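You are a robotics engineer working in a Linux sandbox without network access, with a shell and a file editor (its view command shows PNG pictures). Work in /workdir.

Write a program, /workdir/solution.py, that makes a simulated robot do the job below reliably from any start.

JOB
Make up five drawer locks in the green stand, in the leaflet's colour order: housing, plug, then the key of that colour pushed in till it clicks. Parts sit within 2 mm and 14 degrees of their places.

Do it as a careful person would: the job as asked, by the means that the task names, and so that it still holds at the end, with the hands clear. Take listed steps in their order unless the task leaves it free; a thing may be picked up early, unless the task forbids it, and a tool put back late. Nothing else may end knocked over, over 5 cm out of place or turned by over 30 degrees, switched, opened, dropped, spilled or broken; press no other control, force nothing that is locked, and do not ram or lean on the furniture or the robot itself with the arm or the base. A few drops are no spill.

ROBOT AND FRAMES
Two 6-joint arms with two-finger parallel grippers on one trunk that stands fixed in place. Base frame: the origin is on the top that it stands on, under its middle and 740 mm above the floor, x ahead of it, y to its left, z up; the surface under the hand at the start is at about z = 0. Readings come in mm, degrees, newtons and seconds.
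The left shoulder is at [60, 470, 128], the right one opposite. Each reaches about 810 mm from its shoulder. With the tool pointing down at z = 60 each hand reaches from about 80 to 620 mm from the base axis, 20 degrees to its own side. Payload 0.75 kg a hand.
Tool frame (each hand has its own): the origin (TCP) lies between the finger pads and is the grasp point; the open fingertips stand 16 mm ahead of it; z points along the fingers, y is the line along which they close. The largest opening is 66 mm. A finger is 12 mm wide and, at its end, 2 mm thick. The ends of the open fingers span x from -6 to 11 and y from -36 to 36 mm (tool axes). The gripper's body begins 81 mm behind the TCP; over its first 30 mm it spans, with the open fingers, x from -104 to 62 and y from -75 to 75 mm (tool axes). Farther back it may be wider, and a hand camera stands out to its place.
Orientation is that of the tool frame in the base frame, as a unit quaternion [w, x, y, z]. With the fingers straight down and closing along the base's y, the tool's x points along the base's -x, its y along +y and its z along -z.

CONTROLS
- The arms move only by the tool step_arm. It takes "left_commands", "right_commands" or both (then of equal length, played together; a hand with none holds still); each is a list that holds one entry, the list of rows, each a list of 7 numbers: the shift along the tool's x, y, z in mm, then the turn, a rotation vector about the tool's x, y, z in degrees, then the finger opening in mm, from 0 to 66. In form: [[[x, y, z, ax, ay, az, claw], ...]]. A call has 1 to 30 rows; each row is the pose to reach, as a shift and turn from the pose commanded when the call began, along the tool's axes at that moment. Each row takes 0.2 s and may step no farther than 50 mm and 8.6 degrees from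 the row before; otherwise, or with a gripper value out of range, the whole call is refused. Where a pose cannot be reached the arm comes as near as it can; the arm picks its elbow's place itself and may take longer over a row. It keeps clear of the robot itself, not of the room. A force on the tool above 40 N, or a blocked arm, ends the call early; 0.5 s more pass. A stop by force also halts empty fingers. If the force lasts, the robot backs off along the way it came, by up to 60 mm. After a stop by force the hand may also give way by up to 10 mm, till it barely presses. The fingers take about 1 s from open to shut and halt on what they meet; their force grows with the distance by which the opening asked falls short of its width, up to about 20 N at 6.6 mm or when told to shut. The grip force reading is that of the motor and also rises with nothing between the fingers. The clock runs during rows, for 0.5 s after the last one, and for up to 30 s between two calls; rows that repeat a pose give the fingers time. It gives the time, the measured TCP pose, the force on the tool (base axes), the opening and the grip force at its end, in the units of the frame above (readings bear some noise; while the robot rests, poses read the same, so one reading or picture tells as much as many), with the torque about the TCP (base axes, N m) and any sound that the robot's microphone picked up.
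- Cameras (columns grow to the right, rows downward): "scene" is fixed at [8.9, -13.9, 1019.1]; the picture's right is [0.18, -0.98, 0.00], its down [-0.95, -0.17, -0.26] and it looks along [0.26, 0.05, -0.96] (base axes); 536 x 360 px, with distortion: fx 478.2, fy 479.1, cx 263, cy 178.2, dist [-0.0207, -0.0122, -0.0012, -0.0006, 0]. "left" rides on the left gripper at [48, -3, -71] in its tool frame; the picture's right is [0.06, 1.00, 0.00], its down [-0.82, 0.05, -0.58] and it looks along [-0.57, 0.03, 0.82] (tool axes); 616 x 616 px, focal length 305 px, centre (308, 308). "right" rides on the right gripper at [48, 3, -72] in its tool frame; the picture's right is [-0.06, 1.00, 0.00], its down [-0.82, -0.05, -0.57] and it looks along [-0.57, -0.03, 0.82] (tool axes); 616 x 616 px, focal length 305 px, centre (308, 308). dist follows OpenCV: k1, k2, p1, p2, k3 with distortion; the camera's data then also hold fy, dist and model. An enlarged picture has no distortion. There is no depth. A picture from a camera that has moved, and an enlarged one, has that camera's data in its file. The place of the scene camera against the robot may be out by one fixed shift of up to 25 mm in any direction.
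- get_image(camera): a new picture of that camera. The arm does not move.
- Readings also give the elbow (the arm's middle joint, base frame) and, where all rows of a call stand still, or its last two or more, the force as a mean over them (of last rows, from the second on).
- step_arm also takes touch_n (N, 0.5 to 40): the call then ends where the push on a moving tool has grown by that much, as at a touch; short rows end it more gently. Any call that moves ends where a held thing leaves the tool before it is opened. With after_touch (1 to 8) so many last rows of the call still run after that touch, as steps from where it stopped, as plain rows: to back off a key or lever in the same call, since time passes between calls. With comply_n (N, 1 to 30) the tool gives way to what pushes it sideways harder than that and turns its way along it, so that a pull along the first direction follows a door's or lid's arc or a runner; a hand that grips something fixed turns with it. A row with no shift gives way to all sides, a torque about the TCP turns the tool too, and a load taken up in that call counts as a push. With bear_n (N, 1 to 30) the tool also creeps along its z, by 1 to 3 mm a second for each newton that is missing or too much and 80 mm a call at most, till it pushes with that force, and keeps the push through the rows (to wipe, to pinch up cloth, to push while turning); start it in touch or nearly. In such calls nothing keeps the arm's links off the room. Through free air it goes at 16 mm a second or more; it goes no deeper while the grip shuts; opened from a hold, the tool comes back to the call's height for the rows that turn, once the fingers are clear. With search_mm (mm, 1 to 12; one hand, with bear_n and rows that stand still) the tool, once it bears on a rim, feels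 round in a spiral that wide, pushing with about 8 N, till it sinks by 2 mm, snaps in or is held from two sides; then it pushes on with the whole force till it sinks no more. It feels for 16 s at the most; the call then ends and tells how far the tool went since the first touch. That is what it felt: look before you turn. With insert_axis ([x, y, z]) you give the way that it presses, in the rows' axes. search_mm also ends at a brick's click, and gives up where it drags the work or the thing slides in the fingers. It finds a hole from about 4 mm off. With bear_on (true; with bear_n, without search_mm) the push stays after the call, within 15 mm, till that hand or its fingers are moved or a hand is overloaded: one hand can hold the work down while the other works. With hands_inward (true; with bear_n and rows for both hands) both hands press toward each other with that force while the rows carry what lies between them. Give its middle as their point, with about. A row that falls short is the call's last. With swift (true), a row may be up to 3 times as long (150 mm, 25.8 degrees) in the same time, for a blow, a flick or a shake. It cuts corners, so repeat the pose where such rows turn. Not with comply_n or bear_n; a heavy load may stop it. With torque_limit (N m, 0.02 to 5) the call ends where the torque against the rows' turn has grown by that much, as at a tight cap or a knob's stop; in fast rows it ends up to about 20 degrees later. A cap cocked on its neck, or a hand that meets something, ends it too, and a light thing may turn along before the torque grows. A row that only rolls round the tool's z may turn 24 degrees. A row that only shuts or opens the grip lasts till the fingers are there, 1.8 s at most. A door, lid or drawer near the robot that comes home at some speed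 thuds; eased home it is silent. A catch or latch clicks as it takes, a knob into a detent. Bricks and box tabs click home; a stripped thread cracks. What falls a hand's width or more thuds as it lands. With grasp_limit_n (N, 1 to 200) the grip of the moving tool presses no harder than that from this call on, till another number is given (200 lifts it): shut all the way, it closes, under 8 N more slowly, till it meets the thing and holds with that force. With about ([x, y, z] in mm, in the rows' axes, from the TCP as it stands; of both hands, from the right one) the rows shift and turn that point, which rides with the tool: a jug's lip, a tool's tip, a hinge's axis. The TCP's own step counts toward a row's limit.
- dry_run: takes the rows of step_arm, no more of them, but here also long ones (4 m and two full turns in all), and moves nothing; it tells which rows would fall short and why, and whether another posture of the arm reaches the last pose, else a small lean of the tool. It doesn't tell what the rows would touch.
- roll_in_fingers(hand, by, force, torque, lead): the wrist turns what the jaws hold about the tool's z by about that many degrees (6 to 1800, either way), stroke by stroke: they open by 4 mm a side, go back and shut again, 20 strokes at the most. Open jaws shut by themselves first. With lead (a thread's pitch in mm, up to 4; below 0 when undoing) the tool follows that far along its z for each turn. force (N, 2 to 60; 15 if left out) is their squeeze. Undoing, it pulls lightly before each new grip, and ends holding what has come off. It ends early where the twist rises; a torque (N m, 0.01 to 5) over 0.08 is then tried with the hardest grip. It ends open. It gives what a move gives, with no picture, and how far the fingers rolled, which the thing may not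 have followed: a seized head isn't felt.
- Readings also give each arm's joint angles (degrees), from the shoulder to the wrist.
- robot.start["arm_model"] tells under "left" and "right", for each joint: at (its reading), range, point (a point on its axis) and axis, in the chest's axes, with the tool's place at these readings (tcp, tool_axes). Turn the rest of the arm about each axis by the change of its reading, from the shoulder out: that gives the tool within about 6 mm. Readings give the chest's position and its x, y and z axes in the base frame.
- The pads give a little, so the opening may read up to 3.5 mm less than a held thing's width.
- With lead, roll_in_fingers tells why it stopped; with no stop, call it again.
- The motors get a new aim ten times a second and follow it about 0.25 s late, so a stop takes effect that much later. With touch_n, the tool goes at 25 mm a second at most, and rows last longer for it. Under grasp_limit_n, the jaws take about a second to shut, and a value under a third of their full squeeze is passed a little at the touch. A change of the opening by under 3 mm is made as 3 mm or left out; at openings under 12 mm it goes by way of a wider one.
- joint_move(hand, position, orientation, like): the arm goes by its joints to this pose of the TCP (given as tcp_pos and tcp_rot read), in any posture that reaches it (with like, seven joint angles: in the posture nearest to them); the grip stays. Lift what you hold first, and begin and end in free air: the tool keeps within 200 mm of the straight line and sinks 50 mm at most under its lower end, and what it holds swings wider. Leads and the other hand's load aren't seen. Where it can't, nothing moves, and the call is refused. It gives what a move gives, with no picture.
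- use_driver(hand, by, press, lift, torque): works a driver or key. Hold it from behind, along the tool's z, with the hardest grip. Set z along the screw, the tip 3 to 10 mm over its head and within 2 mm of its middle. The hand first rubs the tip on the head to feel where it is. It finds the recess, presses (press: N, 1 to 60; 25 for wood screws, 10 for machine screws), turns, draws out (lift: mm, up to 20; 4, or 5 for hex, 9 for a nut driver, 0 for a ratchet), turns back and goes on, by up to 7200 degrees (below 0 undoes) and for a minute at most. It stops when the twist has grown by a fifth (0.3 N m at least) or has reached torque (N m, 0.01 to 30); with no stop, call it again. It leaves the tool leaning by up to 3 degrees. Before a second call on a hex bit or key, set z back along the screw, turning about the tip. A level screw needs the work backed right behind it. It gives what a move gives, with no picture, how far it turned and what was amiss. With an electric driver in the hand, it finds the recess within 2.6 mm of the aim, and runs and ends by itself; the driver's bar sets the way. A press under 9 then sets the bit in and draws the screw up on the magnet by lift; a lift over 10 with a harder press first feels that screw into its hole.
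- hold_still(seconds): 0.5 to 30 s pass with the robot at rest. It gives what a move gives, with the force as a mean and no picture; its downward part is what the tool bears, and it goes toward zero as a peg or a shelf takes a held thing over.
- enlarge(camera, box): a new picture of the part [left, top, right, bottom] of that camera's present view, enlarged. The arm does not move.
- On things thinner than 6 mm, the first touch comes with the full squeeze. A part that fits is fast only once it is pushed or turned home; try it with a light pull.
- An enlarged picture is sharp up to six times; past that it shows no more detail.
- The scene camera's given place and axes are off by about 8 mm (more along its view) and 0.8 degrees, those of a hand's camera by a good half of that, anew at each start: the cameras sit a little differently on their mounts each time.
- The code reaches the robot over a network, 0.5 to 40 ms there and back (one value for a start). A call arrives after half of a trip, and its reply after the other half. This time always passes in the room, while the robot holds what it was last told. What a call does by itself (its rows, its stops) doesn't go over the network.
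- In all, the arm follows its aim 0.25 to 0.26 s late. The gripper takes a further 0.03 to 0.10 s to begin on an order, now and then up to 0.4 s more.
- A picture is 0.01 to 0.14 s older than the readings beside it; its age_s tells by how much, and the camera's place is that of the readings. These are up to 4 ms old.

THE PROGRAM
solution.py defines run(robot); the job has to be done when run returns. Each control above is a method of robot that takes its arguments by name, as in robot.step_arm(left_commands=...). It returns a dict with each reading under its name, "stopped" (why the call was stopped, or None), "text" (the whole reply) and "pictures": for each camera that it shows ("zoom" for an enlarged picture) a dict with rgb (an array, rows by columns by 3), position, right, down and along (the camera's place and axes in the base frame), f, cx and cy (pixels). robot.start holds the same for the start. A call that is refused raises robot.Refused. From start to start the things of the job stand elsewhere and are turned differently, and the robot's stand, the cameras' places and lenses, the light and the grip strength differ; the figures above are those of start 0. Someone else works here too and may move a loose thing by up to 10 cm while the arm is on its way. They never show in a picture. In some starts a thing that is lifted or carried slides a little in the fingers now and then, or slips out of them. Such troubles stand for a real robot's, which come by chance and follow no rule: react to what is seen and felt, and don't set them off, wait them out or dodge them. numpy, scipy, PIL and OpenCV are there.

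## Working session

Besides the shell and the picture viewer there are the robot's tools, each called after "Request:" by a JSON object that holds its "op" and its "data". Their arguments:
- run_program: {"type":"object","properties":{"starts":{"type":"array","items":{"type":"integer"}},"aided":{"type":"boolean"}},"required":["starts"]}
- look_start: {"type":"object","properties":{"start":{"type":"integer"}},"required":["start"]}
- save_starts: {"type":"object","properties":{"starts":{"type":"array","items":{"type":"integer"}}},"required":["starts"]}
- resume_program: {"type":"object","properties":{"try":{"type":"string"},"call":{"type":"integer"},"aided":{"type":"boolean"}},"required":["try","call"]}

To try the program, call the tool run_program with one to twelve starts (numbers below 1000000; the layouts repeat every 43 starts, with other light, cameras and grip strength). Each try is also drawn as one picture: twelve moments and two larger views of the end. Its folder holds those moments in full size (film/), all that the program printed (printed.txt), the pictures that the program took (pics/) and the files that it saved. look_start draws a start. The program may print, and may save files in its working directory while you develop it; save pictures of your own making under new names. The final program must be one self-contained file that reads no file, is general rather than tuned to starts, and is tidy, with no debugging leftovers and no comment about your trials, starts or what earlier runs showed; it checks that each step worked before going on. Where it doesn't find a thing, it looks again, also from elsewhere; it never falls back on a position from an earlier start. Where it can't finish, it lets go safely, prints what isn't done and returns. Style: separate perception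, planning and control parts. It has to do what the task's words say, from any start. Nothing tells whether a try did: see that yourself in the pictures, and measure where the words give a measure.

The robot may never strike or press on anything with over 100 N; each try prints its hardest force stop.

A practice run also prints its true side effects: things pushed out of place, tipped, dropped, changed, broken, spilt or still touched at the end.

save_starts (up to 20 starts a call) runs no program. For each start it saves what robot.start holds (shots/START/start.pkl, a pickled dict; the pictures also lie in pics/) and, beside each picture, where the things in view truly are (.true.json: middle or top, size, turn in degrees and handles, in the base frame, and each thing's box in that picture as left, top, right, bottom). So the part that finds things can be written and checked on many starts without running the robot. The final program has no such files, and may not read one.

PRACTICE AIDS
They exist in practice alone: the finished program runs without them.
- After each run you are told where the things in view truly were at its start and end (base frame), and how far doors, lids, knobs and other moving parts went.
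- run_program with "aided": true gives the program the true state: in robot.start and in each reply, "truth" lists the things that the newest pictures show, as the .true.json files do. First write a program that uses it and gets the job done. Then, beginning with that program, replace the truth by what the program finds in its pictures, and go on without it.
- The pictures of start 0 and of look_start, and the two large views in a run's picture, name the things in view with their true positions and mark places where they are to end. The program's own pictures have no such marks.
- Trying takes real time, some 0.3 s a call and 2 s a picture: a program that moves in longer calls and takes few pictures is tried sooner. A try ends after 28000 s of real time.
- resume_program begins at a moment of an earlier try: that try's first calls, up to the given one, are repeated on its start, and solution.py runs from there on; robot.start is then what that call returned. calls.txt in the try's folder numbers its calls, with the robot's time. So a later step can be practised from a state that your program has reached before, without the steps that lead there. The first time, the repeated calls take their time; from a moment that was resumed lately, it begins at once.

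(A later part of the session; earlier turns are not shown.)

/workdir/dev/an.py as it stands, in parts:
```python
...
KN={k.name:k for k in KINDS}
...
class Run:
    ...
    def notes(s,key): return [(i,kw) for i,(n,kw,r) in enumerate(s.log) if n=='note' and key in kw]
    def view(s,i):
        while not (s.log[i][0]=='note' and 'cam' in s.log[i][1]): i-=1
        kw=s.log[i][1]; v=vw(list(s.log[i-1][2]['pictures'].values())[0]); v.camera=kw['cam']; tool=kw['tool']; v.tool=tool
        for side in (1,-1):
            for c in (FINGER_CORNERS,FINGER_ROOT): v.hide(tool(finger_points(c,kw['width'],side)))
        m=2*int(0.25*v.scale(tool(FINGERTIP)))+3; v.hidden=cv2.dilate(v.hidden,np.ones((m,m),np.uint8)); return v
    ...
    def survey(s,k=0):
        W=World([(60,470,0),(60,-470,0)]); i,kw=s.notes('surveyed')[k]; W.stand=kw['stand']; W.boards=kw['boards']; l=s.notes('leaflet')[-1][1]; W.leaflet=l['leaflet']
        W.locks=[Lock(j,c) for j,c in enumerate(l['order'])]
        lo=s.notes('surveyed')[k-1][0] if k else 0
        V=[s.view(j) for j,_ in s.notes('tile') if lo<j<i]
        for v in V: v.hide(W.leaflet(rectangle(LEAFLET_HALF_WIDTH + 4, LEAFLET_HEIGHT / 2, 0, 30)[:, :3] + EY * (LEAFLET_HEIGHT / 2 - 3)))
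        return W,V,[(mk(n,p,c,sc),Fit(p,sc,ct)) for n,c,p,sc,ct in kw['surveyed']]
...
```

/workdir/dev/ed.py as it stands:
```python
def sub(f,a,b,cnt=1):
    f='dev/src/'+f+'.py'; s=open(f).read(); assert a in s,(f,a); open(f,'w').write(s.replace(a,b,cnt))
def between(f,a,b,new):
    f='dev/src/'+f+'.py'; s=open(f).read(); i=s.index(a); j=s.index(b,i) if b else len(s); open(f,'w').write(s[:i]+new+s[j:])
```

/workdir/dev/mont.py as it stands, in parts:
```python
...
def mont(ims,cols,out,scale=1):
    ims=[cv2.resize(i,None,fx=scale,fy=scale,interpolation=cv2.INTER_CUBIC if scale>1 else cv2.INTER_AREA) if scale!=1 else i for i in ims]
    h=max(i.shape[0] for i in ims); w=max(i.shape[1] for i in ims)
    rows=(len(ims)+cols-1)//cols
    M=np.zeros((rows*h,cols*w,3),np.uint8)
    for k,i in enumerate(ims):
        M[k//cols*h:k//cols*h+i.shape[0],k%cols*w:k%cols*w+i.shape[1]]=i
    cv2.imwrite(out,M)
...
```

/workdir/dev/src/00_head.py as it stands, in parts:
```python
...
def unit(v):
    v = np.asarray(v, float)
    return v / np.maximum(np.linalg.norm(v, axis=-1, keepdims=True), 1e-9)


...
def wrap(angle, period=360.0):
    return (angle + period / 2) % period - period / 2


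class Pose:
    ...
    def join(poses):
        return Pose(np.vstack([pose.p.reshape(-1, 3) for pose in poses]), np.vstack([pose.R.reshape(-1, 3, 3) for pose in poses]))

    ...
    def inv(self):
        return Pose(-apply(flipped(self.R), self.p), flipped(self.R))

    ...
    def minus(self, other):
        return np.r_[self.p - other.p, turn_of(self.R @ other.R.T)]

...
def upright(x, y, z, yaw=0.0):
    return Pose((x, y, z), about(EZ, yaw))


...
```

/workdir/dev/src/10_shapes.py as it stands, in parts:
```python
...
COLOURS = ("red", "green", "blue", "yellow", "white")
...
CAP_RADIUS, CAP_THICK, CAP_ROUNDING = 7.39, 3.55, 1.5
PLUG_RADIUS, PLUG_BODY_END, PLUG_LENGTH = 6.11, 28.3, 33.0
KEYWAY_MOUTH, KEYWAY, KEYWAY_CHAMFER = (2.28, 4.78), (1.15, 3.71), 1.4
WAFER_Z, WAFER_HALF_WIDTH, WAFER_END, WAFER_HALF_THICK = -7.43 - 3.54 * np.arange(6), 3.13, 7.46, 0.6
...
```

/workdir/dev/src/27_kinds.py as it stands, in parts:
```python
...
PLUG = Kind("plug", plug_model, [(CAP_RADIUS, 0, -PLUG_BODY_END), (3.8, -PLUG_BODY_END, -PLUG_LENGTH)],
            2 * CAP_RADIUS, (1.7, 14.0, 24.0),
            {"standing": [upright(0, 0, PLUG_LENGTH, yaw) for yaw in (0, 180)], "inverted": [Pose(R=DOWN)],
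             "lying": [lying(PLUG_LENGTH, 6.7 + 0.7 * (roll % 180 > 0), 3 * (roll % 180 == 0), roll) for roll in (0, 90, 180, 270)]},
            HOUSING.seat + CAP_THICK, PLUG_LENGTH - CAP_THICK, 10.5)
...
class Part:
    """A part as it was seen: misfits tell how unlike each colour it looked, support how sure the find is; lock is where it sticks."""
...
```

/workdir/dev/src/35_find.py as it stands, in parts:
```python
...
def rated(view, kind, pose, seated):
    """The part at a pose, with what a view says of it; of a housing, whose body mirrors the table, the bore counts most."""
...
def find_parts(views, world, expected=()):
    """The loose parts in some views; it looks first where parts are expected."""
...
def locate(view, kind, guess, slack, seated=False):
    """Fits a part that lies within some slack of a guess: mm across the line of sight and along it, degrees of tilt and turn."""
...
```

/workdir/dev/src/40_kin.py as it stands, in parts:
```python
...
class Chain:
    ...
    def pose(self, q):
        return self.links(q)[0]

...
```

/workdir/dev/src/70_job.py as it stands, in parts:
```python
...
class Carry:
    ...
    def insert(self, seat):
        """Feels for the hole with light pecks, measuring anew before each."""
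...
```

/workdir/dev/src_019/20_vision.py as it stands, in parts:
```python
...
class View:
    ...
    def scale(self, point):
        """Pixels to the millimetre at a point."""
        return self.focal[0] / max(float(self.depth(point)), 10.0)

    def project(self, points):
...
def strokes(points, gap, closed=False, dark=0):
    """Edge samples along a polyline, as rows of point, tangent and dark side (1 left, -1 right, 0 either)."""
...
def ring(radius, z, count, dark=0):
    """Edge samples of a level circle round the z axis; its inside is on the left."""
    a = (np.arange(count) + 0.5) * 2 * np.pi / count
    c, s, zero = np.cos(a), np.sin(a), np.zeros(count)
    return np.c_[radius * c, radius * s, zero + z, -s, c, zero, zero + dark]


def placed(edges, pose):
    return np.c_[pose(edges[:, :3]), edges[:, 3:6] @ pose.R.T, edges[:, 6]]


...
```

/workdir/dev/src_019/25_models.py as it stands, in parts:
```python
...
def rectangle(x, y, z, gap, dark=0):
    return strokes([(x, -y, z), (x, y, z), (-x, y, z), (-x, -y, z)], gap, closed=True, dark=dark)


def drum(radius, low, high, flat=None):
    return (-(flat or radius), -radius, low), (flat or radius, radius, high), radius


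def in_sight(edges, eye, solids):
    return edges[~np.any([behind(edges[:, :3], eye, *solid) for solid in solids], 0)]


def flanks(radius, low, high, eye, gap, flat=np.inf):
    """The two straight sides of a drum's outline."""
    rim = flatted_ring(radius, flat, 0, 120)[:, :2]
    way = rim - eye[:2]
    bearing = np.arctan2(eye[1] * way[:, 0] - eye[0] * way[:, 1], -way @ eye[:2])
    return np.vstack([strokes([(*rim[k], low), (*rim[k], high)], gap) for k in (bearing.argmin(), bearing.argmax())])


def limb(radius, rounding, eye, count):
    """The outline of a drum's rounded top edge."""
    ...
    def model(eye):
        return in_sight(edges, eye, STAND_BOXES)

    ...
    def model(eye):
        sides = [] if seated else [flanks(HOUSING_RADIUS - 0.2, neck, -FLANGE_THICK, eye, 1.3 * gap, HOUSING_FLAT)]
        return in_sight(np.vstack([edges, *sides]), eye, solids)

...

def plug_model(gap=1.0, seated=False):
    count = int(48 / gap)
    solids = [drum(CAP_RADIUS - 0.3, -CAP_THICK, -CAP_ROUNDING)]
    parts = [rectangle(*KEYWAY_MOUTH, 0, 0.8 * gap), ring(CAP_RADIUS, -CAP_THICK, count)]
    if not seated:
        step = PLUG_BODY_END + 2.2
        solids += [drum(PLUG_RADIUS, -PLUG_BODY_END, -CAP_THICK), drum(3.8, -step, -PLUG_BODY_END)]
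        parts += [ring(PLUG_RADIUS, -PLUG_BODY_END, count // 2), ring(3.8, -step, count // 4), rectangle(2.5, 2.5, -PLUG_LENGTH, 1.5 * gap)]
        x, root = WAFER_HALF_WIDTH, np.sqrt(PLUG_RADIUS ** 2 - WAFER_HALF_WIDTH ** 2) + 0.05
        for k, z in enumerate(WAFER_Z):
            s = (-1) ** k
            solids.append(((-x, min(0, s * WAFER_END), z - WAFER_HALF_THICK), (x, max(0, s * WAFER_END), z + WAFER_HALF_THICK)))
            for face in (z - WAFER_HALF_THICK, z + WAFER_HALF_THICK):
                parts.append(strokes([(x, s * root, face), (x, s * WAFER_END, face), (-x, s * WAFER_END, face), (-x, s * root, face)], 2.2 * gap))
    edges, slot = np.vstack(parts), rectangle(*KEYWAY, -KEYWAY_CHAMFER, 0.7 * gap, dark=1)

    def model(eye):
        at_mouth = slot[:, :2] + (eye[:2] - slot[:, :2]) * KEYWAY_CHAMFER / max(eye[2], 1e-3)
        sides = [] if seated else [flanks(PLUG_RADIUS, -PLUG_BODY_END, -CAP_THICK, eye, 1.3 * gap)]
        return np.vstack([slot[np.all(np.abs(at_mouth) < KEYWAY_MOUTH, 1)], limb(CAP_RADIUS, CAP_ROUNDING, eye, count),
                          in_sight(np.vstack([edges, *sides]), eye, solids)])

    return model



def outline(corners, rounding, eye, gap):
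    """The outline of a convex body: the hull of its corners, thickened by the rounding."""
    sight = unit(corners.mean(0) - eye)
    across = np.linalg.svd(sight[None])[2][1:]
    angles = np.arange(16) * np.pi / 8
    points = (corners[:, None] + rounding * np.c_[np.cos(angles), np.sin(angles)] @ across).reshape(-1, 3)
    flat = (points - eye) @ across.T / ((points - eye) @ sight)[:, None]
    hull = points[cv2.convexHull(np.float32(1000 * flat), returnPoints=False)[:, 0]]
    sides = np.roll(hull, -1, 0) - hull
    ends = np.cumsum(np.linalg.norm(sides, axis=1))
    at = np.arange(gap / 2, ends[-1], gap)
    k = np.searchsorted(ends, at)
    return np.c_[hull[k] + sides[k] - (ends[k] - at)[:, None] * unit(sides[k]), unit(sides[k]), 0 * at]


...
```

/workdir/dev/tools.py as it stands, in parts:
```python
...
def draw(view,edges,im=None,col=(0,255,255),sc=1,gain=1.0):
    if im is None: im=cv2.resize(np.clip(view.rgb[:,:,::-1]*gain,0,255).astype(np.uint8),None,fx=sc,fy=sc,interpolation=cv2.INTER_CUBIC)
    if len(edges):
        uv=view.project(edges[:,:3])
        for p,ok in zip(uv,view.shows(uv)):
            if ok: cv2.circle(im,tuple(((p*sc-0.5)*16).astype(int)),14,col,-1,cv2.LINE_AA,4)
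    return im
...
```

```bash
cd /workdir; export OMP_NUM_THREADS=1 OPENBLAS_NUM_THREADS=1; python3 dev/tl.py 021_start1 | cut -c1-300;  python3 dev/tl.py 021_start4 | cut -c1-300
```

```text
272 SURVEY 15 parts 3 boards 
273 c83 t107 PICK housing l c46 (427.5 396.4 24.0) lean5 saw[hg86/1] 
282 c85 t141 PICK housing l c32 (428.0 396.8 24.0) lean0 2nd73(-0.1 0.8 1.0) g(-0.4 -0.4 -0.8) H64 SEAT c41 H74 S68 H75 S70 peck5.9(-0.2 0.0) drv7.0 S68 IN76/85(0.0 0.2 -0.2 -0.7) 
343 c115 t173 PICK housing l c78 (160.6 370.1 24.0) lean24 saw[hb79/1 hw49/61] 
361 c117 t178 PICK housing l c64 (161.1 370.3 24.0) lean20 2nd76(0.2 0.2 0.6) g(-0.1 0.5 -0.4) H79 SEAT c71 H85 S64 H86 S66 peck5.3(0.1 -0.2) drv6.7 S69 IN82/89(-0.0 -0.1 0.2 0.4) 
426 c149 t212 PICK housing l c41 (391.0 354.7 24.0) lean1 S88 saw[hw81/1] 
438 c151 t217 PICK housing l c28 (391.5 355.6 24.0) lean0 2nd67(-0.1 0.2 0.6) g(-0.8 0.1 0.4) H57 SEAT c42 H72 S76 H76 S75 peck6.1(-0.1 0.1) drv6.8 S75 IN72/76(0.0 0.1 -0.4 0.2) 
511 c187 t255 PICK housing l c43 (210.0 334.1 24.0) lean0 S62 saw[hr86/0] 
525 c189 t259 PICK housing l c31 (209.7 334.2 24.0) lean1 2nd79(0.2 0.0 1.1) g(-0.4 -0.0 -0.1) H58 SEAT c45 H72 S77 H70 S77 peck9.1(-0.1 0.2) drv3.5 S74 IN72/74(-0.0 -0.2 0.1 0.5) 
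588 c220 t293 PICK housing l c52 (177.7 199.9 24.0) lean10 S85 saw[hy79/2 py71/63 p-33/46] 
610 c222 t298 PICK housing l c41 (178.8 201.6 24.0) lean9 2nd68(-0.1 -0.1 -0.1) g(0.5 0.5 0.3) H58 SEAT c50 H75 S72 H75 S72 peck7.5(0.1 -0.1) drv5.4 S70 IN74/84(0.1 -0.0 -0.2 0.0) 
675 c254 t335 PICK plug l c41 (253.6 207.3 33.0) lean1 S75 S89 saw[pg71/2 pr33/42] 
689 c256 t340 PICK plug l c29 (254.2 209.4 33.0) lean1 2nd65(0.1 -0.5 -0.5) g(0.0 -0.5 0.8) H60 SEAT c40 H67 S71 H71 S70 peck11.2(0.1 0.4) drv4.8 S64 IN79/83(0.0 0.4 -0.8 -0.7) 
766 c294 t382 PICK plug l c40 (399.7 450.1 33.0) lean1 saw[pb75/1] 
775 c296 t388 PICK plug l c28 (400.4 450.6 33.0) lean1 2nd68(0.1 0.2 -0.2) g(0.5 0.5 0.3) H73 SEAT c39 H67 S68 H68 S69 peck11.3(-0.2 0.3) drv4.5 S66 IN82/85(0.0 0.6 -0.8 -0.3) 
852 c334 t427 PICK plug l c39 (404.3 39.6 33.0) lean0 saw[pw66/0] 
860 c336 t431 PICK plug l c27 (404.4 40.0 33.0) lean0 2nd69(0.2 0.4 -0.4) g(-0.8 -0.0 -1.1) H59 SEAT c41 H66 S72 H69 S68 peck11.6(-0.0 0.1) drv6.3 S66 IN73/71(-0.0 0.3 -0.1 -0.0) 
935 c373 t468 PICK plug l c40 (216.8 187.6 33.0) lean1 S67 S89 saw[pr72/0 py67/42] 
952 c375 t472 PICK plug l c28 (216.6 187.6 33.0) lean0 2nd63(0.4 -0.0 -0.6) g(0.4 0.3 0.7) H66 SEAT c38 H67 S70 H72 S69 peck12.1(-0.1 -0.3) drv4.1 S65 IN78/82(-0.0 0.1 -1.5 4.2) 
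1029 c413 t511 PICK plug l c51 (210.2 146.4 33.0) lean9 S68 saw[py66/0 h-32/59] 
1042 c415 t517 PICK plug l c38 (210.3 146.7 33.0) lean9 2nd63(0.5 -0.4 -0.9) g(0.0 0.4 0.7) H67 SEAT c47 H75 S66 H70 S65 peck12.2(0.1 0.9) drv5.3 S59 IN76/82(0.3 1.1 -2.0 0.1) 
1115 c451 t555 PICK key r c13 (195.8 -244.1 59.0) lean19 S85 saw[kg77/1 kw80/36 kr80/36] 
1140 c454 t565 PICK key r c3 (194.9 -243.5 59.0) lean21 2nd81(0.4 1.2 -2.8) g(-0.4 0.6 2.6) H90 SEAT c9 STOP stopped in row 4 (right hand): the held thing left the tool; 
1180 !!the right arm was stopped: stopped in row 4 (right hand): the held thing left the tool; the commanded pose is now the measured one 
1250 SURVEY 5 parts 3 boards 
1251 c489 t594 PICK key r c153 (201.4 -317.1 2.8) lean1 saw[kg71/2] 
1262 c491 t620 PICK key r c158 (201.9 -315.9 1.5) lean7 saw[kg67/2] 
1275 c494 t629 PICK key r c146 (201.2 -317.6 2.6) lean2 2nd61(-0.2 -0.1 1.3) g(-0.6 0.5 -0.9) H69 REST(114.0 65.8 3.0) c131 H73 down(3.7 1.3 -0.1) 
1318 c518 t658 PICK key l c51 (117.8 67.1 2.9) lean41 saw[kg66/1] 
1330 c521 t668 PICK key l c40 (117.6 67.9 2.7) lean42 2nd61(0.1 -0.0 -0.3) g(-0.1 0.9 0.0) H69(6.0 -0.1 2.8 0.6 -2.6 0.8) SEAT c20 H75 S79 H74 S78 peck-0.2(0.6 -1.8) H75 S76 peck6.8(1.9 0.2) <snap> drv1.8 S61 IN73/79(1.9 -0.1 -0.9 0.5) 
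1422 c566 t719 PICK key r c9 (134.7 -332.4 59.0) lean10 S78 saw[kb83/1 ky81/37] 
1444 c569 t727 PICK key r c-3 (135.7 -331.8 59.0) lean11 2nd69(0.4 -0.3 0.1) g(0.1 0.7 -0.2) H82 SEAT c6 H78 S54 H78 S55 peck7.1(0.1 -0.7) <snap> drv-2.5 S59 IN80/76(1.0 -1.1 -5.8 0.4) 
1515 c604 t768 PICK key r c1 (173.7 -271.7 59.0) lean0 S84 saw[ky85/34 kw85/3] 
1532 c606 t775 PICK key r c-10 (176.1 -270.1 59.0) lean1 2nd67(0.3 -0.1 0.1) g(-0.3 0.6 0.5) H75 SEAT c1 H73 S56 H71 S62 peck6.8(0.3 -0.4) <snap> drv-1.0 S59 IN77/78(-0.3 0.1 -0.7 0.7) 
1611 c645 t816 PICK key r c3 (213.6 -211.2 59.0) lean2 S87 saw[kr80/5] 
1625 c647 t821 PICK key r c-10 (217.3 -207.9 59.0) lean1 2nd67(0.4 0.1 -0.6) g(-0.1 -0.4 0.5) H82 SEAT c1 H80 S63 H78 S62 peck6.3(-0.1 0.1) <snap> drv-0.3 S61 IN70/78(-1.2 0.3 -2.9 -0.1) 
1704 c686 t860 PICK key r c4 (156.4 -300.5 59.0) lean3 S84 saw[ky81/4 k-40/36] 
1725 c688 t865 PICK key r c-9 (158.4 -297.0 59.0) lean2 2nd63(1.0 0.3 -1.2) g(-0.3 0.5 1.1) H77 SEAT c2 H75 S63 H76 S63 peck6.1(-0.3 -0.2) <snap> drv-0.5 S63 IN76/80(-0.8 0.6 -2.4 0.4) 

239 SURVEY 15 parts 3 boards 
240 c83 t106 PICK housing l c44 (335.7 335.9 24.0) lean1 S72 saw[hg76/1] 
251 c85 t131 PICK housing l c33 (336.3 336.5 24.0) lean0 2nd66(-0.4 -0.1 1.0) g(-0.1 0.0 0.3) H55 SEAT c47 H58 S67 H65 S72 peck5.1(0.7 0.0) drv4.8 S62 IN73/78(-0.1 0.0 0.4 0.0) 
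318 c118 t166 PICK housing l c42 (203.7 203.5 36.0) lean0 S76 saw[hb81/1] 
330 c120 t169 PICK housing l c30 (204.5 204.4 36.0) lean1 2nd75(0.0 0.1 0.6) g(-0.7 -0.2 0.4) H57 SEAT c41 H69 S71 H72 S70 peck5.8(-0.1 -0.5) drv4.7 S63 IN65/66(0.1 0.3 0.1 1.9) 
395 c152 t205 PICK housing l c41 (173.1 130.8 24.0) lean2 S74 saw[hw78/1] 
405 c154 t210 PICK housing l c29 (174.0 130.5 24.0) lean1 2nd72(0.0 0.2 0.3) g(-0.8 0.1 0.2) H52 SEAT c40 H67 S71 H71 S67 peck5.2(-0.3 -0.2) drv4.9 S71 IN69/75(0.0 -0.0 0.1 -0.1) 
470 c186 t245 PICK housing l c50 (348.5 111.4 24.0) lean1 saw[hr76/1] 
482 c188 t250 PICK housing l c39 (349.2 111.2 24.0) lean1 2nd65(-0.1 0.3 0.9) g(0.5 0.1 -2.3) H55 SEAT c52 H66 S69 H68 S68 peck6.1(0.4 -0.3) drv7.1 S66 IN61/56(0.0 0.2 0.1 0.6) 
547 c220 t286 PICK housing r c43 (150.5 52.6 24.0) lean2 saw[pb67/36 hy69/2] 
560 c224 t300 PICK housing r c32 (152.8 52.8 24.0) lean0 2nd67(0.0 0.1 0.4) g(-0.1 0.8 1.8) H52 SEAT c40 H62 S70 H68 S71 peck6.1(-0.5 0.4) drv3.3 S64 IN74/77(-0.1 -0.2 0.5 0.3) 
627 c257 t335 PICK plug l c65 (120.7 355.8 33.0) lean19 saw[pg81/1] 
636 c260 t345 PICK plug l c50 (121.6 356.3 33.0) lean20 2nd71(0.1 -0.0 -1.2) g(0.7 -0.3 -0.6) H65 SEAT c54 H66 S54 H66 S53 peck11.2(0.1 -1.0) drv6.9 S50 IN80/83(-0.1 0.1 -1.6 -1.9) 
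709 c296 t382 PICK plug r c40 (115.9 55.7 33.0) lean2 saw[pb73/1] 
719 c299 t392 PICK plug r c27 (116.0 56.4 33.0) lean1 2nd62(0.2 0.1 -1.5) g(0.7 0.0 -3.3) H69 SEAT c48 H66 S65 H66 S62 peck12.0(-0.5 -0.3) drv8.0 S62 IN76/81(0.1 0.1 -1.8 0.7) 
774 c326 t420 PICK plug l c133 (204.9 405.3 6.8) lean41 S0 saw[] 
786 !!a plug is no longer where it was seen 
824 SURVEY 8 parts 3 boards 
825 c344 t441 PICK plug l c132 (206.0 407.5 7.2) lean39 S0 saw[pw45/2] 
836 c346 t452 PICK plug l c121 (205.8 405.4 6.9) lean40 2nd49(0.3 0.1 0.8) g(-0.6 0.1 0.1) H51 REST(320.0 -190.0 33.0) c108 H58 down(3.7 1.2 0.1) 
883 c372 t487 PICK plug r c40 (323.8 -188.8 33.1) lean1 saw[pw71/1] 
892 c375 t496 PICK plug r c28 (323.0 -188.4 33.0) lean0 2nd70(-0.2 -0.3 1.1) g(-0.3 -0.2 -1.1) H61 SEAT c39 H64 S63 H67 S59 peck11.4(-0.2 0.3) drv6.0 S59 IN71/69(0.0 0.0 -0.6 -0.4) 
961 c409 t531 PICK plug r c40 (117.8 -11.6 33.0) lean0 saw[pr73/2] 
969 c411 t538 PICK plug r c29 (119.7 -10.4 33.0) lean1 2nd68(0.1 0.4 -0.6) g(-0.7 0.1 2.3) H74 SEAT c38 H61 S60 H62 S64 peck11.5(-0.3 -0.4) drv2.2 S57 IN70/78(-0.0 0.5 -1.8 -0.9) 
1036 c444 t572 PICK plug r c40 (366.8 1.9 33.0) lean2 saw[py75/2] 
1044 c446 t578 PICK plug r c31 (368.5 2.3 33.0) lean1 2nd65(0.2 0.2 -0.3) g(-0.1 0.8 -1.4) H63 SEAT c43 H62 S61 H70 S61 peck12.5(-0.0 -0.3) drv8.3 S62 IN72/76(0.1 0.9 -2.1 -0.1) 
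1119 c483 t615 PICK key r c7 (150.6 -215.7 59.0) lean10 S75 saw[kw79/36 kg81/1 kr78/36] 
1140 c485 t621 PICK key r c-6 (151.9 -215.1 59.0) lean9 2nd66(0.1 0.6 -0.8) g(0.4 -0.0 -0.2) H79 SEAT c3 H71 S61 H72 S62 peck6.2(-0.4 0.1) <snap> drv-0.3 S55 IN72/78(-0.3 -0.4 -0.6 -0.0) 
1205 c517 t654 PICK key r c4 (184.8 -318.6 59.0) lean2 S79 saw[kb82/2 ky70/38] 
1222 c519 t659 PICK key r c-8 (185.5 -316.4 59.0) lean1 2nd70(0.2 0.6 -1.2) g(-0.1 -0.4 2.2) H77 SEAT c1 H75 S50 H78 S51 peck6.8(-0.2 0.1) <snap> drv-2.5 S50 IN75/76(-1.2 0.3 -2.8 -0.4) 
1299 c557 t699 PICK key r c3 (163.6 -249.2 59.0) lean2 S77 saw[ky88/35 kw81/1] 
1312 c559 t704 PICK key r c-9 (163.9 -248.1 59.0) lean2 2nd65(-0.1 0.7 -0.6) g(-0.7 0.2 0.6) H79(0.8 -0.9 0.8 -3.7 -0.1 -0.7) SEAT c3 H69 S57 H68 S57 peck9.2(-0.5 -0.9) <snap> drv0.5 S48 IN68/68(0.1 -0.7 0.7 -0.3) 
1387 c596 t741 PICK key r c2 (140.3 -180.9 59.0) lean2 S79 saw[kr81/1] 
1400 c598 t745 PICK key r c-9 (139.6 -180.1 59.0) lean2 2nd66(-0.3 1.0 -1.3) g(0.5 -0.1 -0.1) H85 SEAT c1 H75 S51 H79 S52 peck7.8(1.9 -0.5) <snap> drv-2.7 S52 IN72/74(-0.5 0.3 -1.2 -0.3) 
1481 c638 t785 PICK key r c3 (175.6 -282.2 59.0) lean2 S79 saw[ky83/2] 
1495 c640 t790 PICK key r c-8 (174.0 -281.0 59.0) lean2 2nd68(0.1 0.6 -1.2) g(-0.4 -0.6 -0.3) H80 SEAT c2 H69 S50 H73 S53 peck6.8(-0.8 -1.4) <snap> drv-0.4 S44 IN75/73(-0.4 -1.5 -1.2 0.8) 
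```

View /workdir/runs/021_start1/film.png

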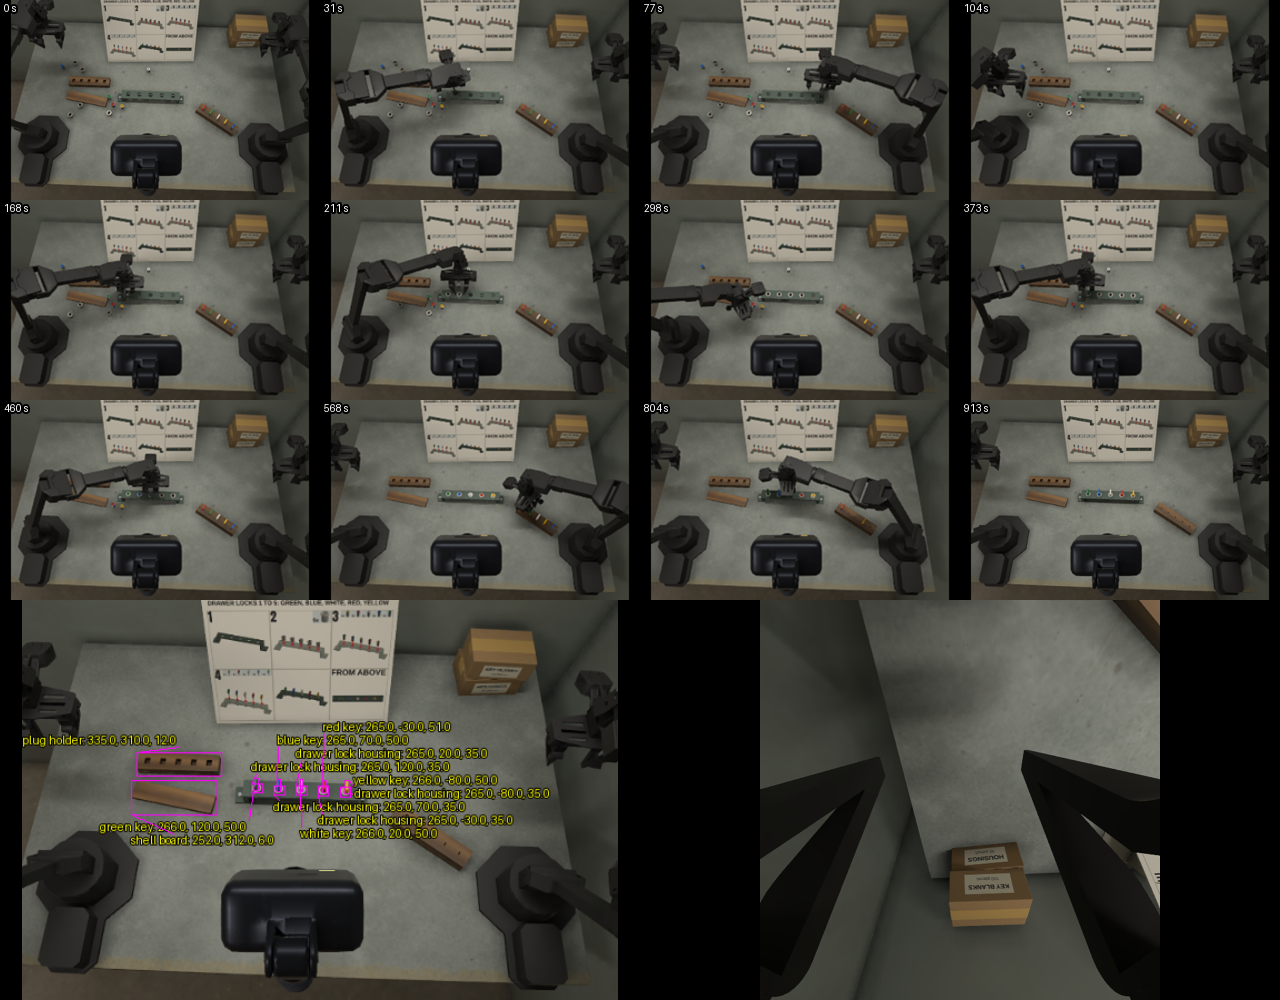

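```bash
cd /workdir; export OMP_NUM_THREADS=1 OPENBLAS_NUM_THREADS=1; python3 dev/pv.py 021_start4 785 835 845 -n; python3 - <<'E'
import sys; sys.path.insert(0,'dev')
from an import *
R=Run('021_start4')
for i in range(774,787):
    n,kw,r=R.log[i]
    if n=='note' and ('spot' in kw or 'dz' in kw): print(kw)
R=Run('021_start1')
for i in range(1150,1180):
    n,kw,r=R.log[i]
    if n=='step_arm': print(i,len(kw['right_commands'][0]),r['right_tcp_pos'],r['right_grip_width'],r['right_finger_force'],r.get('heard'))
E
```

```text
{'spot': (np.float64(1.1159006778954197), array([192.26, 407.75,  20.  ]), None)}
{'spot': (np.float64(0.07014878427218711), array([191.99, 407.73,  20.  ]), None)}
1152 2 [196.4, -243.3, 69.8] 32.6 0.0 None
1154 2 [196.6, -242.5, 65.1] 32.6 0.1 None
1156 2 [196.4, -242.1, 61.4] 32.6 0.1 None
1158 2 [197.3, -242.7, 57.9] 32.6 0.0 None
1160 2 [196.4, -242.6, 56.5] 32.6 0.0 None
1162 2 [197.2, -241.9, 57.0] 32.6 0.1 None
1163 2 [198.8, -241.6, 58.7] 32.6 0.0 None
1165 2 [196.3, -241.9, 59.8] 32.6 0.0 None
1168 3 [196.8, -242.1, 60.1] 23.1 32.6 None
1169 5 [196.9, -241.0, 87.6] 23.1 32.8 None
1170 2 [196.5, -241.5, 110.0] 23.1 32.7 None
1175 27 [203.1, -217.0, 150.6] 0.0 25.8 None
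1176 2 [203.1, -217.0, 150.6] 0.0 25.1 None
1177 3 [203.3, -217.2, 150.6] 33.0 0.1 None
1178 3 [203.1, -217.4, 164.7] 33.0 0.2 None
1179 2 [203.2, -217.7, 192.4] 33.0 0.1 None
```

View /workdir/view/m1.png

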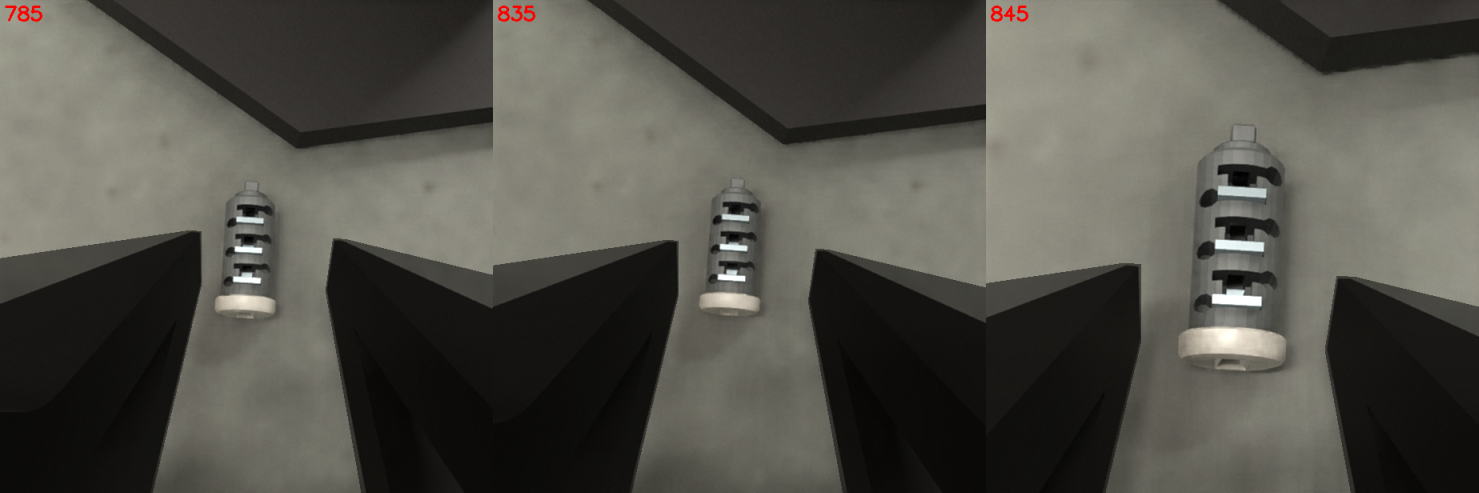

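```bash
cd /workdir; export OMP_NUM_THREADS=1 OPENBLAS_NUM_THREADS=1; cat > dev/t37.py <<'E'
from an import *
R=Run('021_start4'); ims=[]
def crop(v,p,kind=PLUG,sc=2.0,n=300):
    im=draw(v,placed(kind.model(0.5)(p.inv()(v.camera.p)),p),sc=sc,gain=1.3); u,w=(v.project(p(kind.middle))*sc).astype(int); return np.pad(im,((n,n),(n,n),(0,0)))[w:w+2*n,u:u+2*n]
i,kw=[(i,kw) for i,kw in R.notes('second') if i>836][0]; v=R.view(i); p=kw['second']; ims.append(crop(v,p,sc=1.5)); print(p.p,p.R)
best=[]
for roll in range(0,360,30):
    f=locate(v,PLUG,p*upright(0,0,0,roll),(1.2,1.5,2,8)); best.append((f.evidence,f.pose)); print(roll,round(f.score,2),f.count,round(f.evidence,1),round(rated(v,PLUG,f.pose,False).support,2),f.pose.minus(p*upright(0,0,0,roll)))
ims.append(crop(v,max(best,key=lambda a:a[0])[1],sc=1.5))
i,kw=[(i,kw) for i,kw in R.notes('found') if i>825][0]; v=R.view(i); ims.append(crop(v,kw['found'][0][2],sc=2.7))
mont(ims,3,'view/m1.png',0.85)
E
python3 dev/t37.py
```

```text
[206.13 405.51   7.79] [[ 0.2  -0.02  0.98]
 [ 0.98  0.   -0.2 ]
 [ 0.    1.    0.02]]
0 0.49 179 33.9 0.51 [ 0.   -0.    0.01  0.   -0.01 -0.  ]
30 0.4 177 18.6 0.42 [-0.03 -0.01 -0.04 -3.21  0.55 -0.12]
60 0.37 182 12.7 0.26 [-0.04 -0.02 -0.01 -0.53  0.04 -0.11]
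90 0.34 178 7.3 0.25 [-0.04 -0.01 -0.03  0.77 -0.23 -0.02]
120 0.38 185 13.9 0.36 [-0.04 -0.02 -0.05  1.08 -0.27 -0.04]
150 0.39 175 15.2 0.39 [-0.13  0.02 -0.72  2.77 -1.01  0.19]
180 0.45 182 26.6 0.41 [-0.13  0.05 -0.74  0.13 -0.59  0.2 ]
210 0.38 175 13.8 0.37 [-0.15  0.03 -0.79 -0.33 -0.4   0.14]
240 0.33 185 6.1 0.2 [-0.04 -0.   -0.05  0.66 -0.19 -0.05]
270 0.35 178 8.1 0.25 [-0.04 -0.02 -0.02 -0.49  0.04 -0.12]
300 0.36 184 10.5 0.3 [-0.05 -0.02 -0.09 -0.2  -0.03 -0.07]
330 0.4 178 18.2 0.46 [-0.02 -0.02 -0.    2.89 -0.62  0.05]
```

View /workdir/view/m1.png

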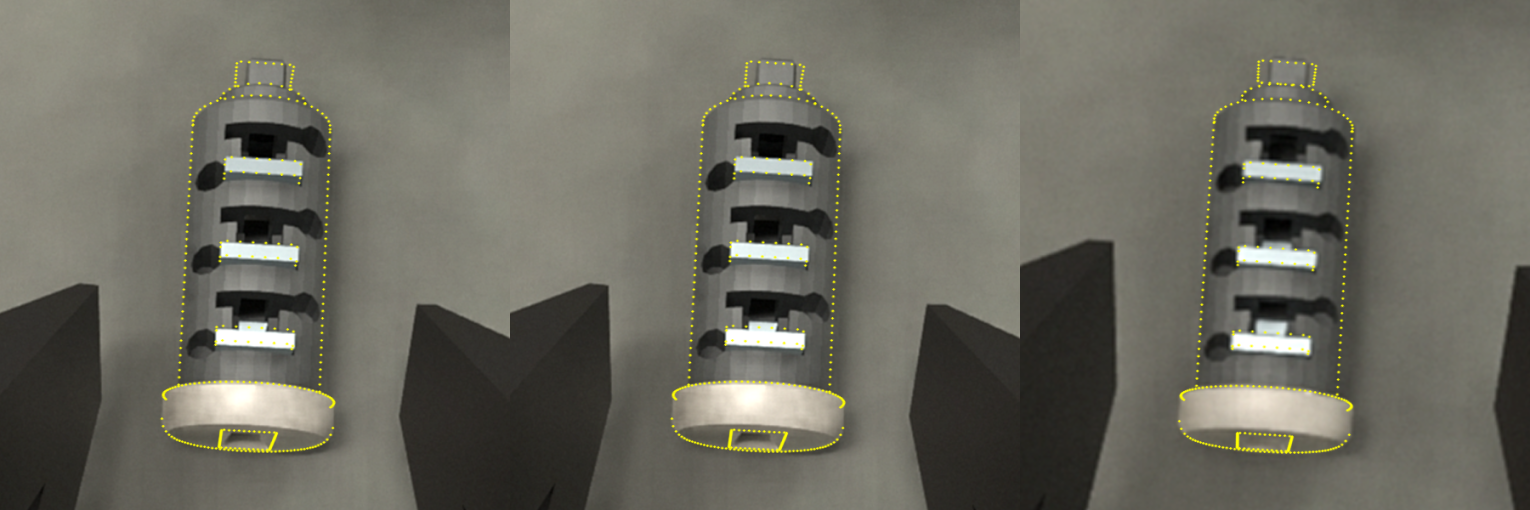

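```bash
cd /workdir; export OMP_NUM_THREADS=1 OPENBLAS_NUM_THREADS=1; cat > dev/t38.py <<'E'
from an import *
ims=[]
def crop(v,p,kind=PLUG,n=230):
    sc=11/v.scale(p.p); im=draw(v,placed(kind.model(0.7)(p.inv()(v.camera.p)),p),sc=sc,gain=1.3); u,w=(v.project(p(kind.middle))*sc).astype(int); return np.pad(im,((n,n),(n,n),(0,0)))[w:w+2*n,u+60:u+2*n-60]
C=[]
for r in ('021_start4','021_start1','019_start8'):
    R=Run(r)
    for i,kw in R.notes('held'):
        if kw['kind']=='plug':
            v=R.view(i); p=v.tool*kw['held']; e=unit(p.inv()(v.camera.p)); C.append((np.degrees(np.arctan2(e[1],e[0]))%360,e[2],kw['score'],v,p))
C.sort(key=lambda c:c[0]); print([(round(c[0]),round(c[1],1)) for c in C])
for a in (0,45,90,180,225,270):
    c=min(C,key=lambda c:abs(wrap(c[0]-a))+30*c[1]-30*c[2]); ims.append(crop(*c[3:])); print(c[:3])
mont(ims,6,'view/m1.png',0.8)
E
python3 dev/t38.py
```

```text
[(14, np.float64(0.4)), (14, np.float64(0.4)), (14, np.float64(0.4)), (14, np.float64(0.4)), (28, np.float64(0.9)), (28, np.float64(0.9)), (28, np.float64(0.9)), (79, np.float64(0.9)), (80, np.float64(0.9)), (82, np.float64(0.9)), (90, np.float64(-0.0)), (91, np.float64(-0.0)), (91, np.float64(0.9)), (92, np.float64(0.9)), (92, np.float64(0.9)), (92, np.float64(0.2)), (92, np.float64(0.2)), (92, np.float64(0.9)), (93, np.float64(0.9)), (93, np.float64(0.9)), (93, np.float64(0.9)), (93, np.float64(0.9)), (94, np.float64(0.9)), (104, np.float64(0.9)), (104, np.float64(0.9)), (105, np.float64(0.9)), (254, np.float64(0.8)), (255, np.float64(0.8)), (255, np.float64(0.8)), (263, np.float64(0.9)), (264, np.float64(0.9)), (265, np.float64(0.9)), (266, np.float64(0.9)), (268, np.float64(0.9)), (268, np.float64(0.9)), (268, np.float64(0.9)), (268, np.float64(0.9)), (269, np.float64(0.9)), (269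, np.float64(0.9)), (269, np.float64(0.9)), (269, np.float64(0.9)), (275, np.float64(0.9)), (275, np.float64(0.9)), (275, np.float64(0.9)), (304, np.float64(1.0)), (317, np.float64(1.0)), (329, np.float64(1.0)), (345, np.float64(0.7)), (345, np.float64(0.7)), (346, np.float64(0.7))]
(np.float64(13.885721448524697), np.float64(0.4412313138278607), 0.6891422629673547)
(np.float64(28.105955253240015), np.float64(0.8769187160541655), 0.6790848438991155)
(np.float64(90.53503775817241), np.float64(-0.005197088203833761), 0.5795346970173763)
(np.float64(90.53503775817241), np.float64(-0.005197088203833761), 0.5795346970173763)
(np.float64(254.76063478926466), np.float64(0.7900659600809407), 0.7480792218190775)
(np.float64(268.52459250376864), np.float64(0.8861988728756833), 0.6710700412740268)
```

View /workdir/view/m1.png

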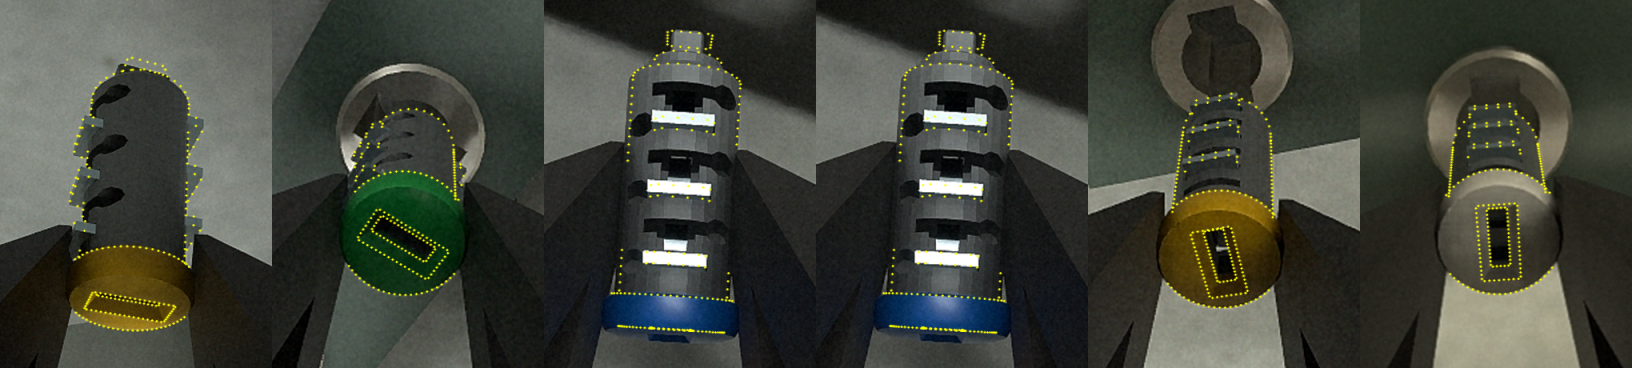

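```bash
cd /workdir; export OMP_NUM_THREADS=1 OPENBLAS_NUM_THREADS=1; cat > dev/t39.py <<'E'
from an import *
# re-run close inspections and held fits of plugs
for r in sys.argv[1:]:
    R=Run(r); W,V,F=R.survey(); out=''; kind=None
    for i,(n,kw,rr) in enumerate(R.log):
        if n!='note': continue
        if 'pick' in kw: kind=KN[kw['kind']]
        if 'inspected' in kw and kind is PLUG:
            v=R.view(i); p=Part(kind,kw['inspected'],dict.fromkeys(COLOURS,0.)); f=find_parts([v],W,[p])
            f=[a for a in f if np.linalg.norm(a.middle-p.middle)<10]; old=[a for a in kw['found'] if np.linalg.norm(a[2].p-p.pose.p)<12]
            out+=' %s%s>%s'%('' if p.standing else '_',''.join('%s%.0f'%(a[0][0],100*a[3]) for a in old),''.join('%s%.0f'%(a.kind.name[0],100*a.support) for a in f))
        if 'held' in kw and kind is PLUG and i%2:
            v=R.view(i); f=locate(v,PLUG,v.tool*kw['guess'],(1.0,1.5,3,5)); d=np.linalg.norm(f.pose(PLUG.tip)[:2]-(v.tool*kw['held'])(PLUG.tip)[:2])
            out+=' H%.0f>%.0f/%.1f'%(100*kw['score'],100*f.score,d)
    print(r,out)
E
python3 - <<'E'
import sys; sys.path.insert(0,'dev')
from ed import *
between('25_models','def plug_model','def outline','''def plug_model(gap=1.0, seated=False):
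    count = int(48 / gap)
    solids = [drum(CAP_RADIUS - 0.3, -CAP_THICK, -CAP_ROUNDING)]
    parts = [ring(CAP_RADIUS, -CAP_THICK, count)]
    if not seated:
        step = PLUG_BODY_END + 2.2
        solids += [drum(PLUG_RADIUS, -PLUG_BODY_END, -CAP_THICK), drum(3.8, -step, -PLUG_BODY_END)]
        parts += [ring(PLUG_RADIUS, -PLUG_BODY_END, count // 2), ring(3.8, -step, count // 4), rectangle(*TANG, -PLUG_LENGTH, 1.5 * gap)]
        x, root = WAFER_HALF_WIDTH, np.sqrt(PLUG_RADIUS ** 2 - WAFER_HALF_WIDTH ** 2) + 0.05
        for k, z in enumerate(WAFER_Z):
            s = (-1) ** k
            solids.append(((-x, min(0, s * WAFER_END), z - WAFER_HALF_THICK), (x, max(0, s * WAFER_END), z + WAFER_HALF_THICK)))
            for face in (z - WAFER_HALF_THICK, z + WAFER_HALF_THICK):
                parts.append(strokes([(x, s * root, face), (x, s * WAFER_END, face), (-x, s * WAFER_END, face), (-x, s * root, face)], 2.2 * gap))
            for face in (z - SLOT_HALF_THICK, z + SLOT_HALF_THICK):
                rim = ring(PLUG_RADIUS, face, count // 2)
                parts.append(rim[-s * rim[:, 1] > root])
    edges = np.vstack(parts)
    mouth, slot = rectangle(*KEYWAY_MOUTH, 0, 0.8 * gap), rectangle(*KEYWAY, -KEYWAY_CHAMFER, 0.7 * gap, dark=1)

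    def model(eye):
        rise = unit(eye)[2]
        at_mouth = slot[:, :2] + (eye[:2] - slot[:, :2]) * KEYWAY_CHAMFER / max(eye[2], 1e-3)
        keyway = [mouth, slot[np.all(np.abs(at_mouth) < KEYWAY_MOUTH, 1)]] if rise > 0.35 else []
        sides = [] if seated else [flanks(PLUG_RADIUS, -PLUG_BODY_END, -CAP_THICK, eye, 1.3 * gap)]
        if abs(rise) < 0.6:
            sides.append(flanks(CAP_RADIUS, -CAP_THICK, -CAP_ROUNDING, eye, 0.6 * gap))
        return np.vstack([*keyway, limb(CAP_RADIUS, CAP_ROUNDING, eye, count), in_sight(np.vstack([edges, *sides]), eye, solids)])

    return model


''')
sub('10_shapes','PLUG_RADIUS, PLUG_BODY_END, PLUG_LENGTH = 6.11, 28.3, 33.0','PLUG_RADIUS, PLUG_BODY_END, PLUG_LENGTH, TANG, SLOT_HALF_THICK = 6.11, 28.3, 33.0, (1.7, 2.5), 0.7')
E
python3 dev/t39.py 021_start4 021_start1 019_start8
```

```text
021_start4  p81>p81 H65>68/0.3 H66>66/0.0 p73>p73 H66>66/0.0 _>p53 _p45>p51 H51>53/0.1 p71>p71 H61>62/0.0 H67>68/0.0 p73>p74 H61>61/0.0 p75>p74 H63>63/0.0 H70>69/0.0
021_start1  p71>p71 H67>68/0.0 p75>p75 H67>66/0.0 p66>p66 H59>60/0.0 H69>69/0.0 p72>p72 H66>65/0.0 H72>72/0.0 p66>p68 H67>68/0.0 H70>71/0.0
019_start8  p71>p69 H63>63/0.0 _p69>p69 H57>45/0.3 p62>p61 H60>61/0.0 p61>p61 p67>p65 p62>p62 p62>p63 H50>51/0.1 p70>p70 H61>61/0.0 H59>60/0.0 p68>p69 H69>69/0.1 H69>68/0.1 H64>63/0.2
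```

```bash
cd /workdir; export OMP_NUM_THREADS=1 OPENBLAS_NUM_THREADS=1; cat > dev/t38.py <<'E'
from an import *
ims=[]
def crop(v,p,kind=PLUG,n=380):
    sc=19/v.scale(p.p); e=placed(kind.model(0.7)(p.inv()(v.camera.p)),p); im=draw(v,e,sc=sc,gain=1.6); u,w=(v.project(p(kind.middle))*sc).astype(int); return np.pad(im,((n,n),(n,n),(0,0)))[w:w+2*n,u+170:u+2*n-170]
for r in ('021_start4','019_start8'):
    R=Run(r)
    for i,kw in R.notes('held'):
        if kw['kind']=='plug':
            v=R.view(i); p=v.tool*kw['held']; e=unit(p.inv()(v.camera.p))
            if e[2]<0.3:
                f=locate(v,PLUG,p,(1.0,1.5,3,5)); print(i,f.score,f.count,f.pose.minus(p)); ims.append(crop(v,f.pose))
mont(ims,4,'view/m1.png',0.9)
E
python3 dev/t38.py
```

```text
863 0.528930418680839 146 [-0.1  -0.01 -0.25  0.22  0.14 -0.17]
868 0.61397026151906 145 [-0.04  0.1   0.03 -0.13 -0.14  0.04]
754 0.5122221481252313 139 [-0.05 -0.15  0.26  0.99  0.35  0.59]
759 0.4691374353699382 143 [-0.08  0.15  0.01 -0.16 -0.41 -0.29]
```

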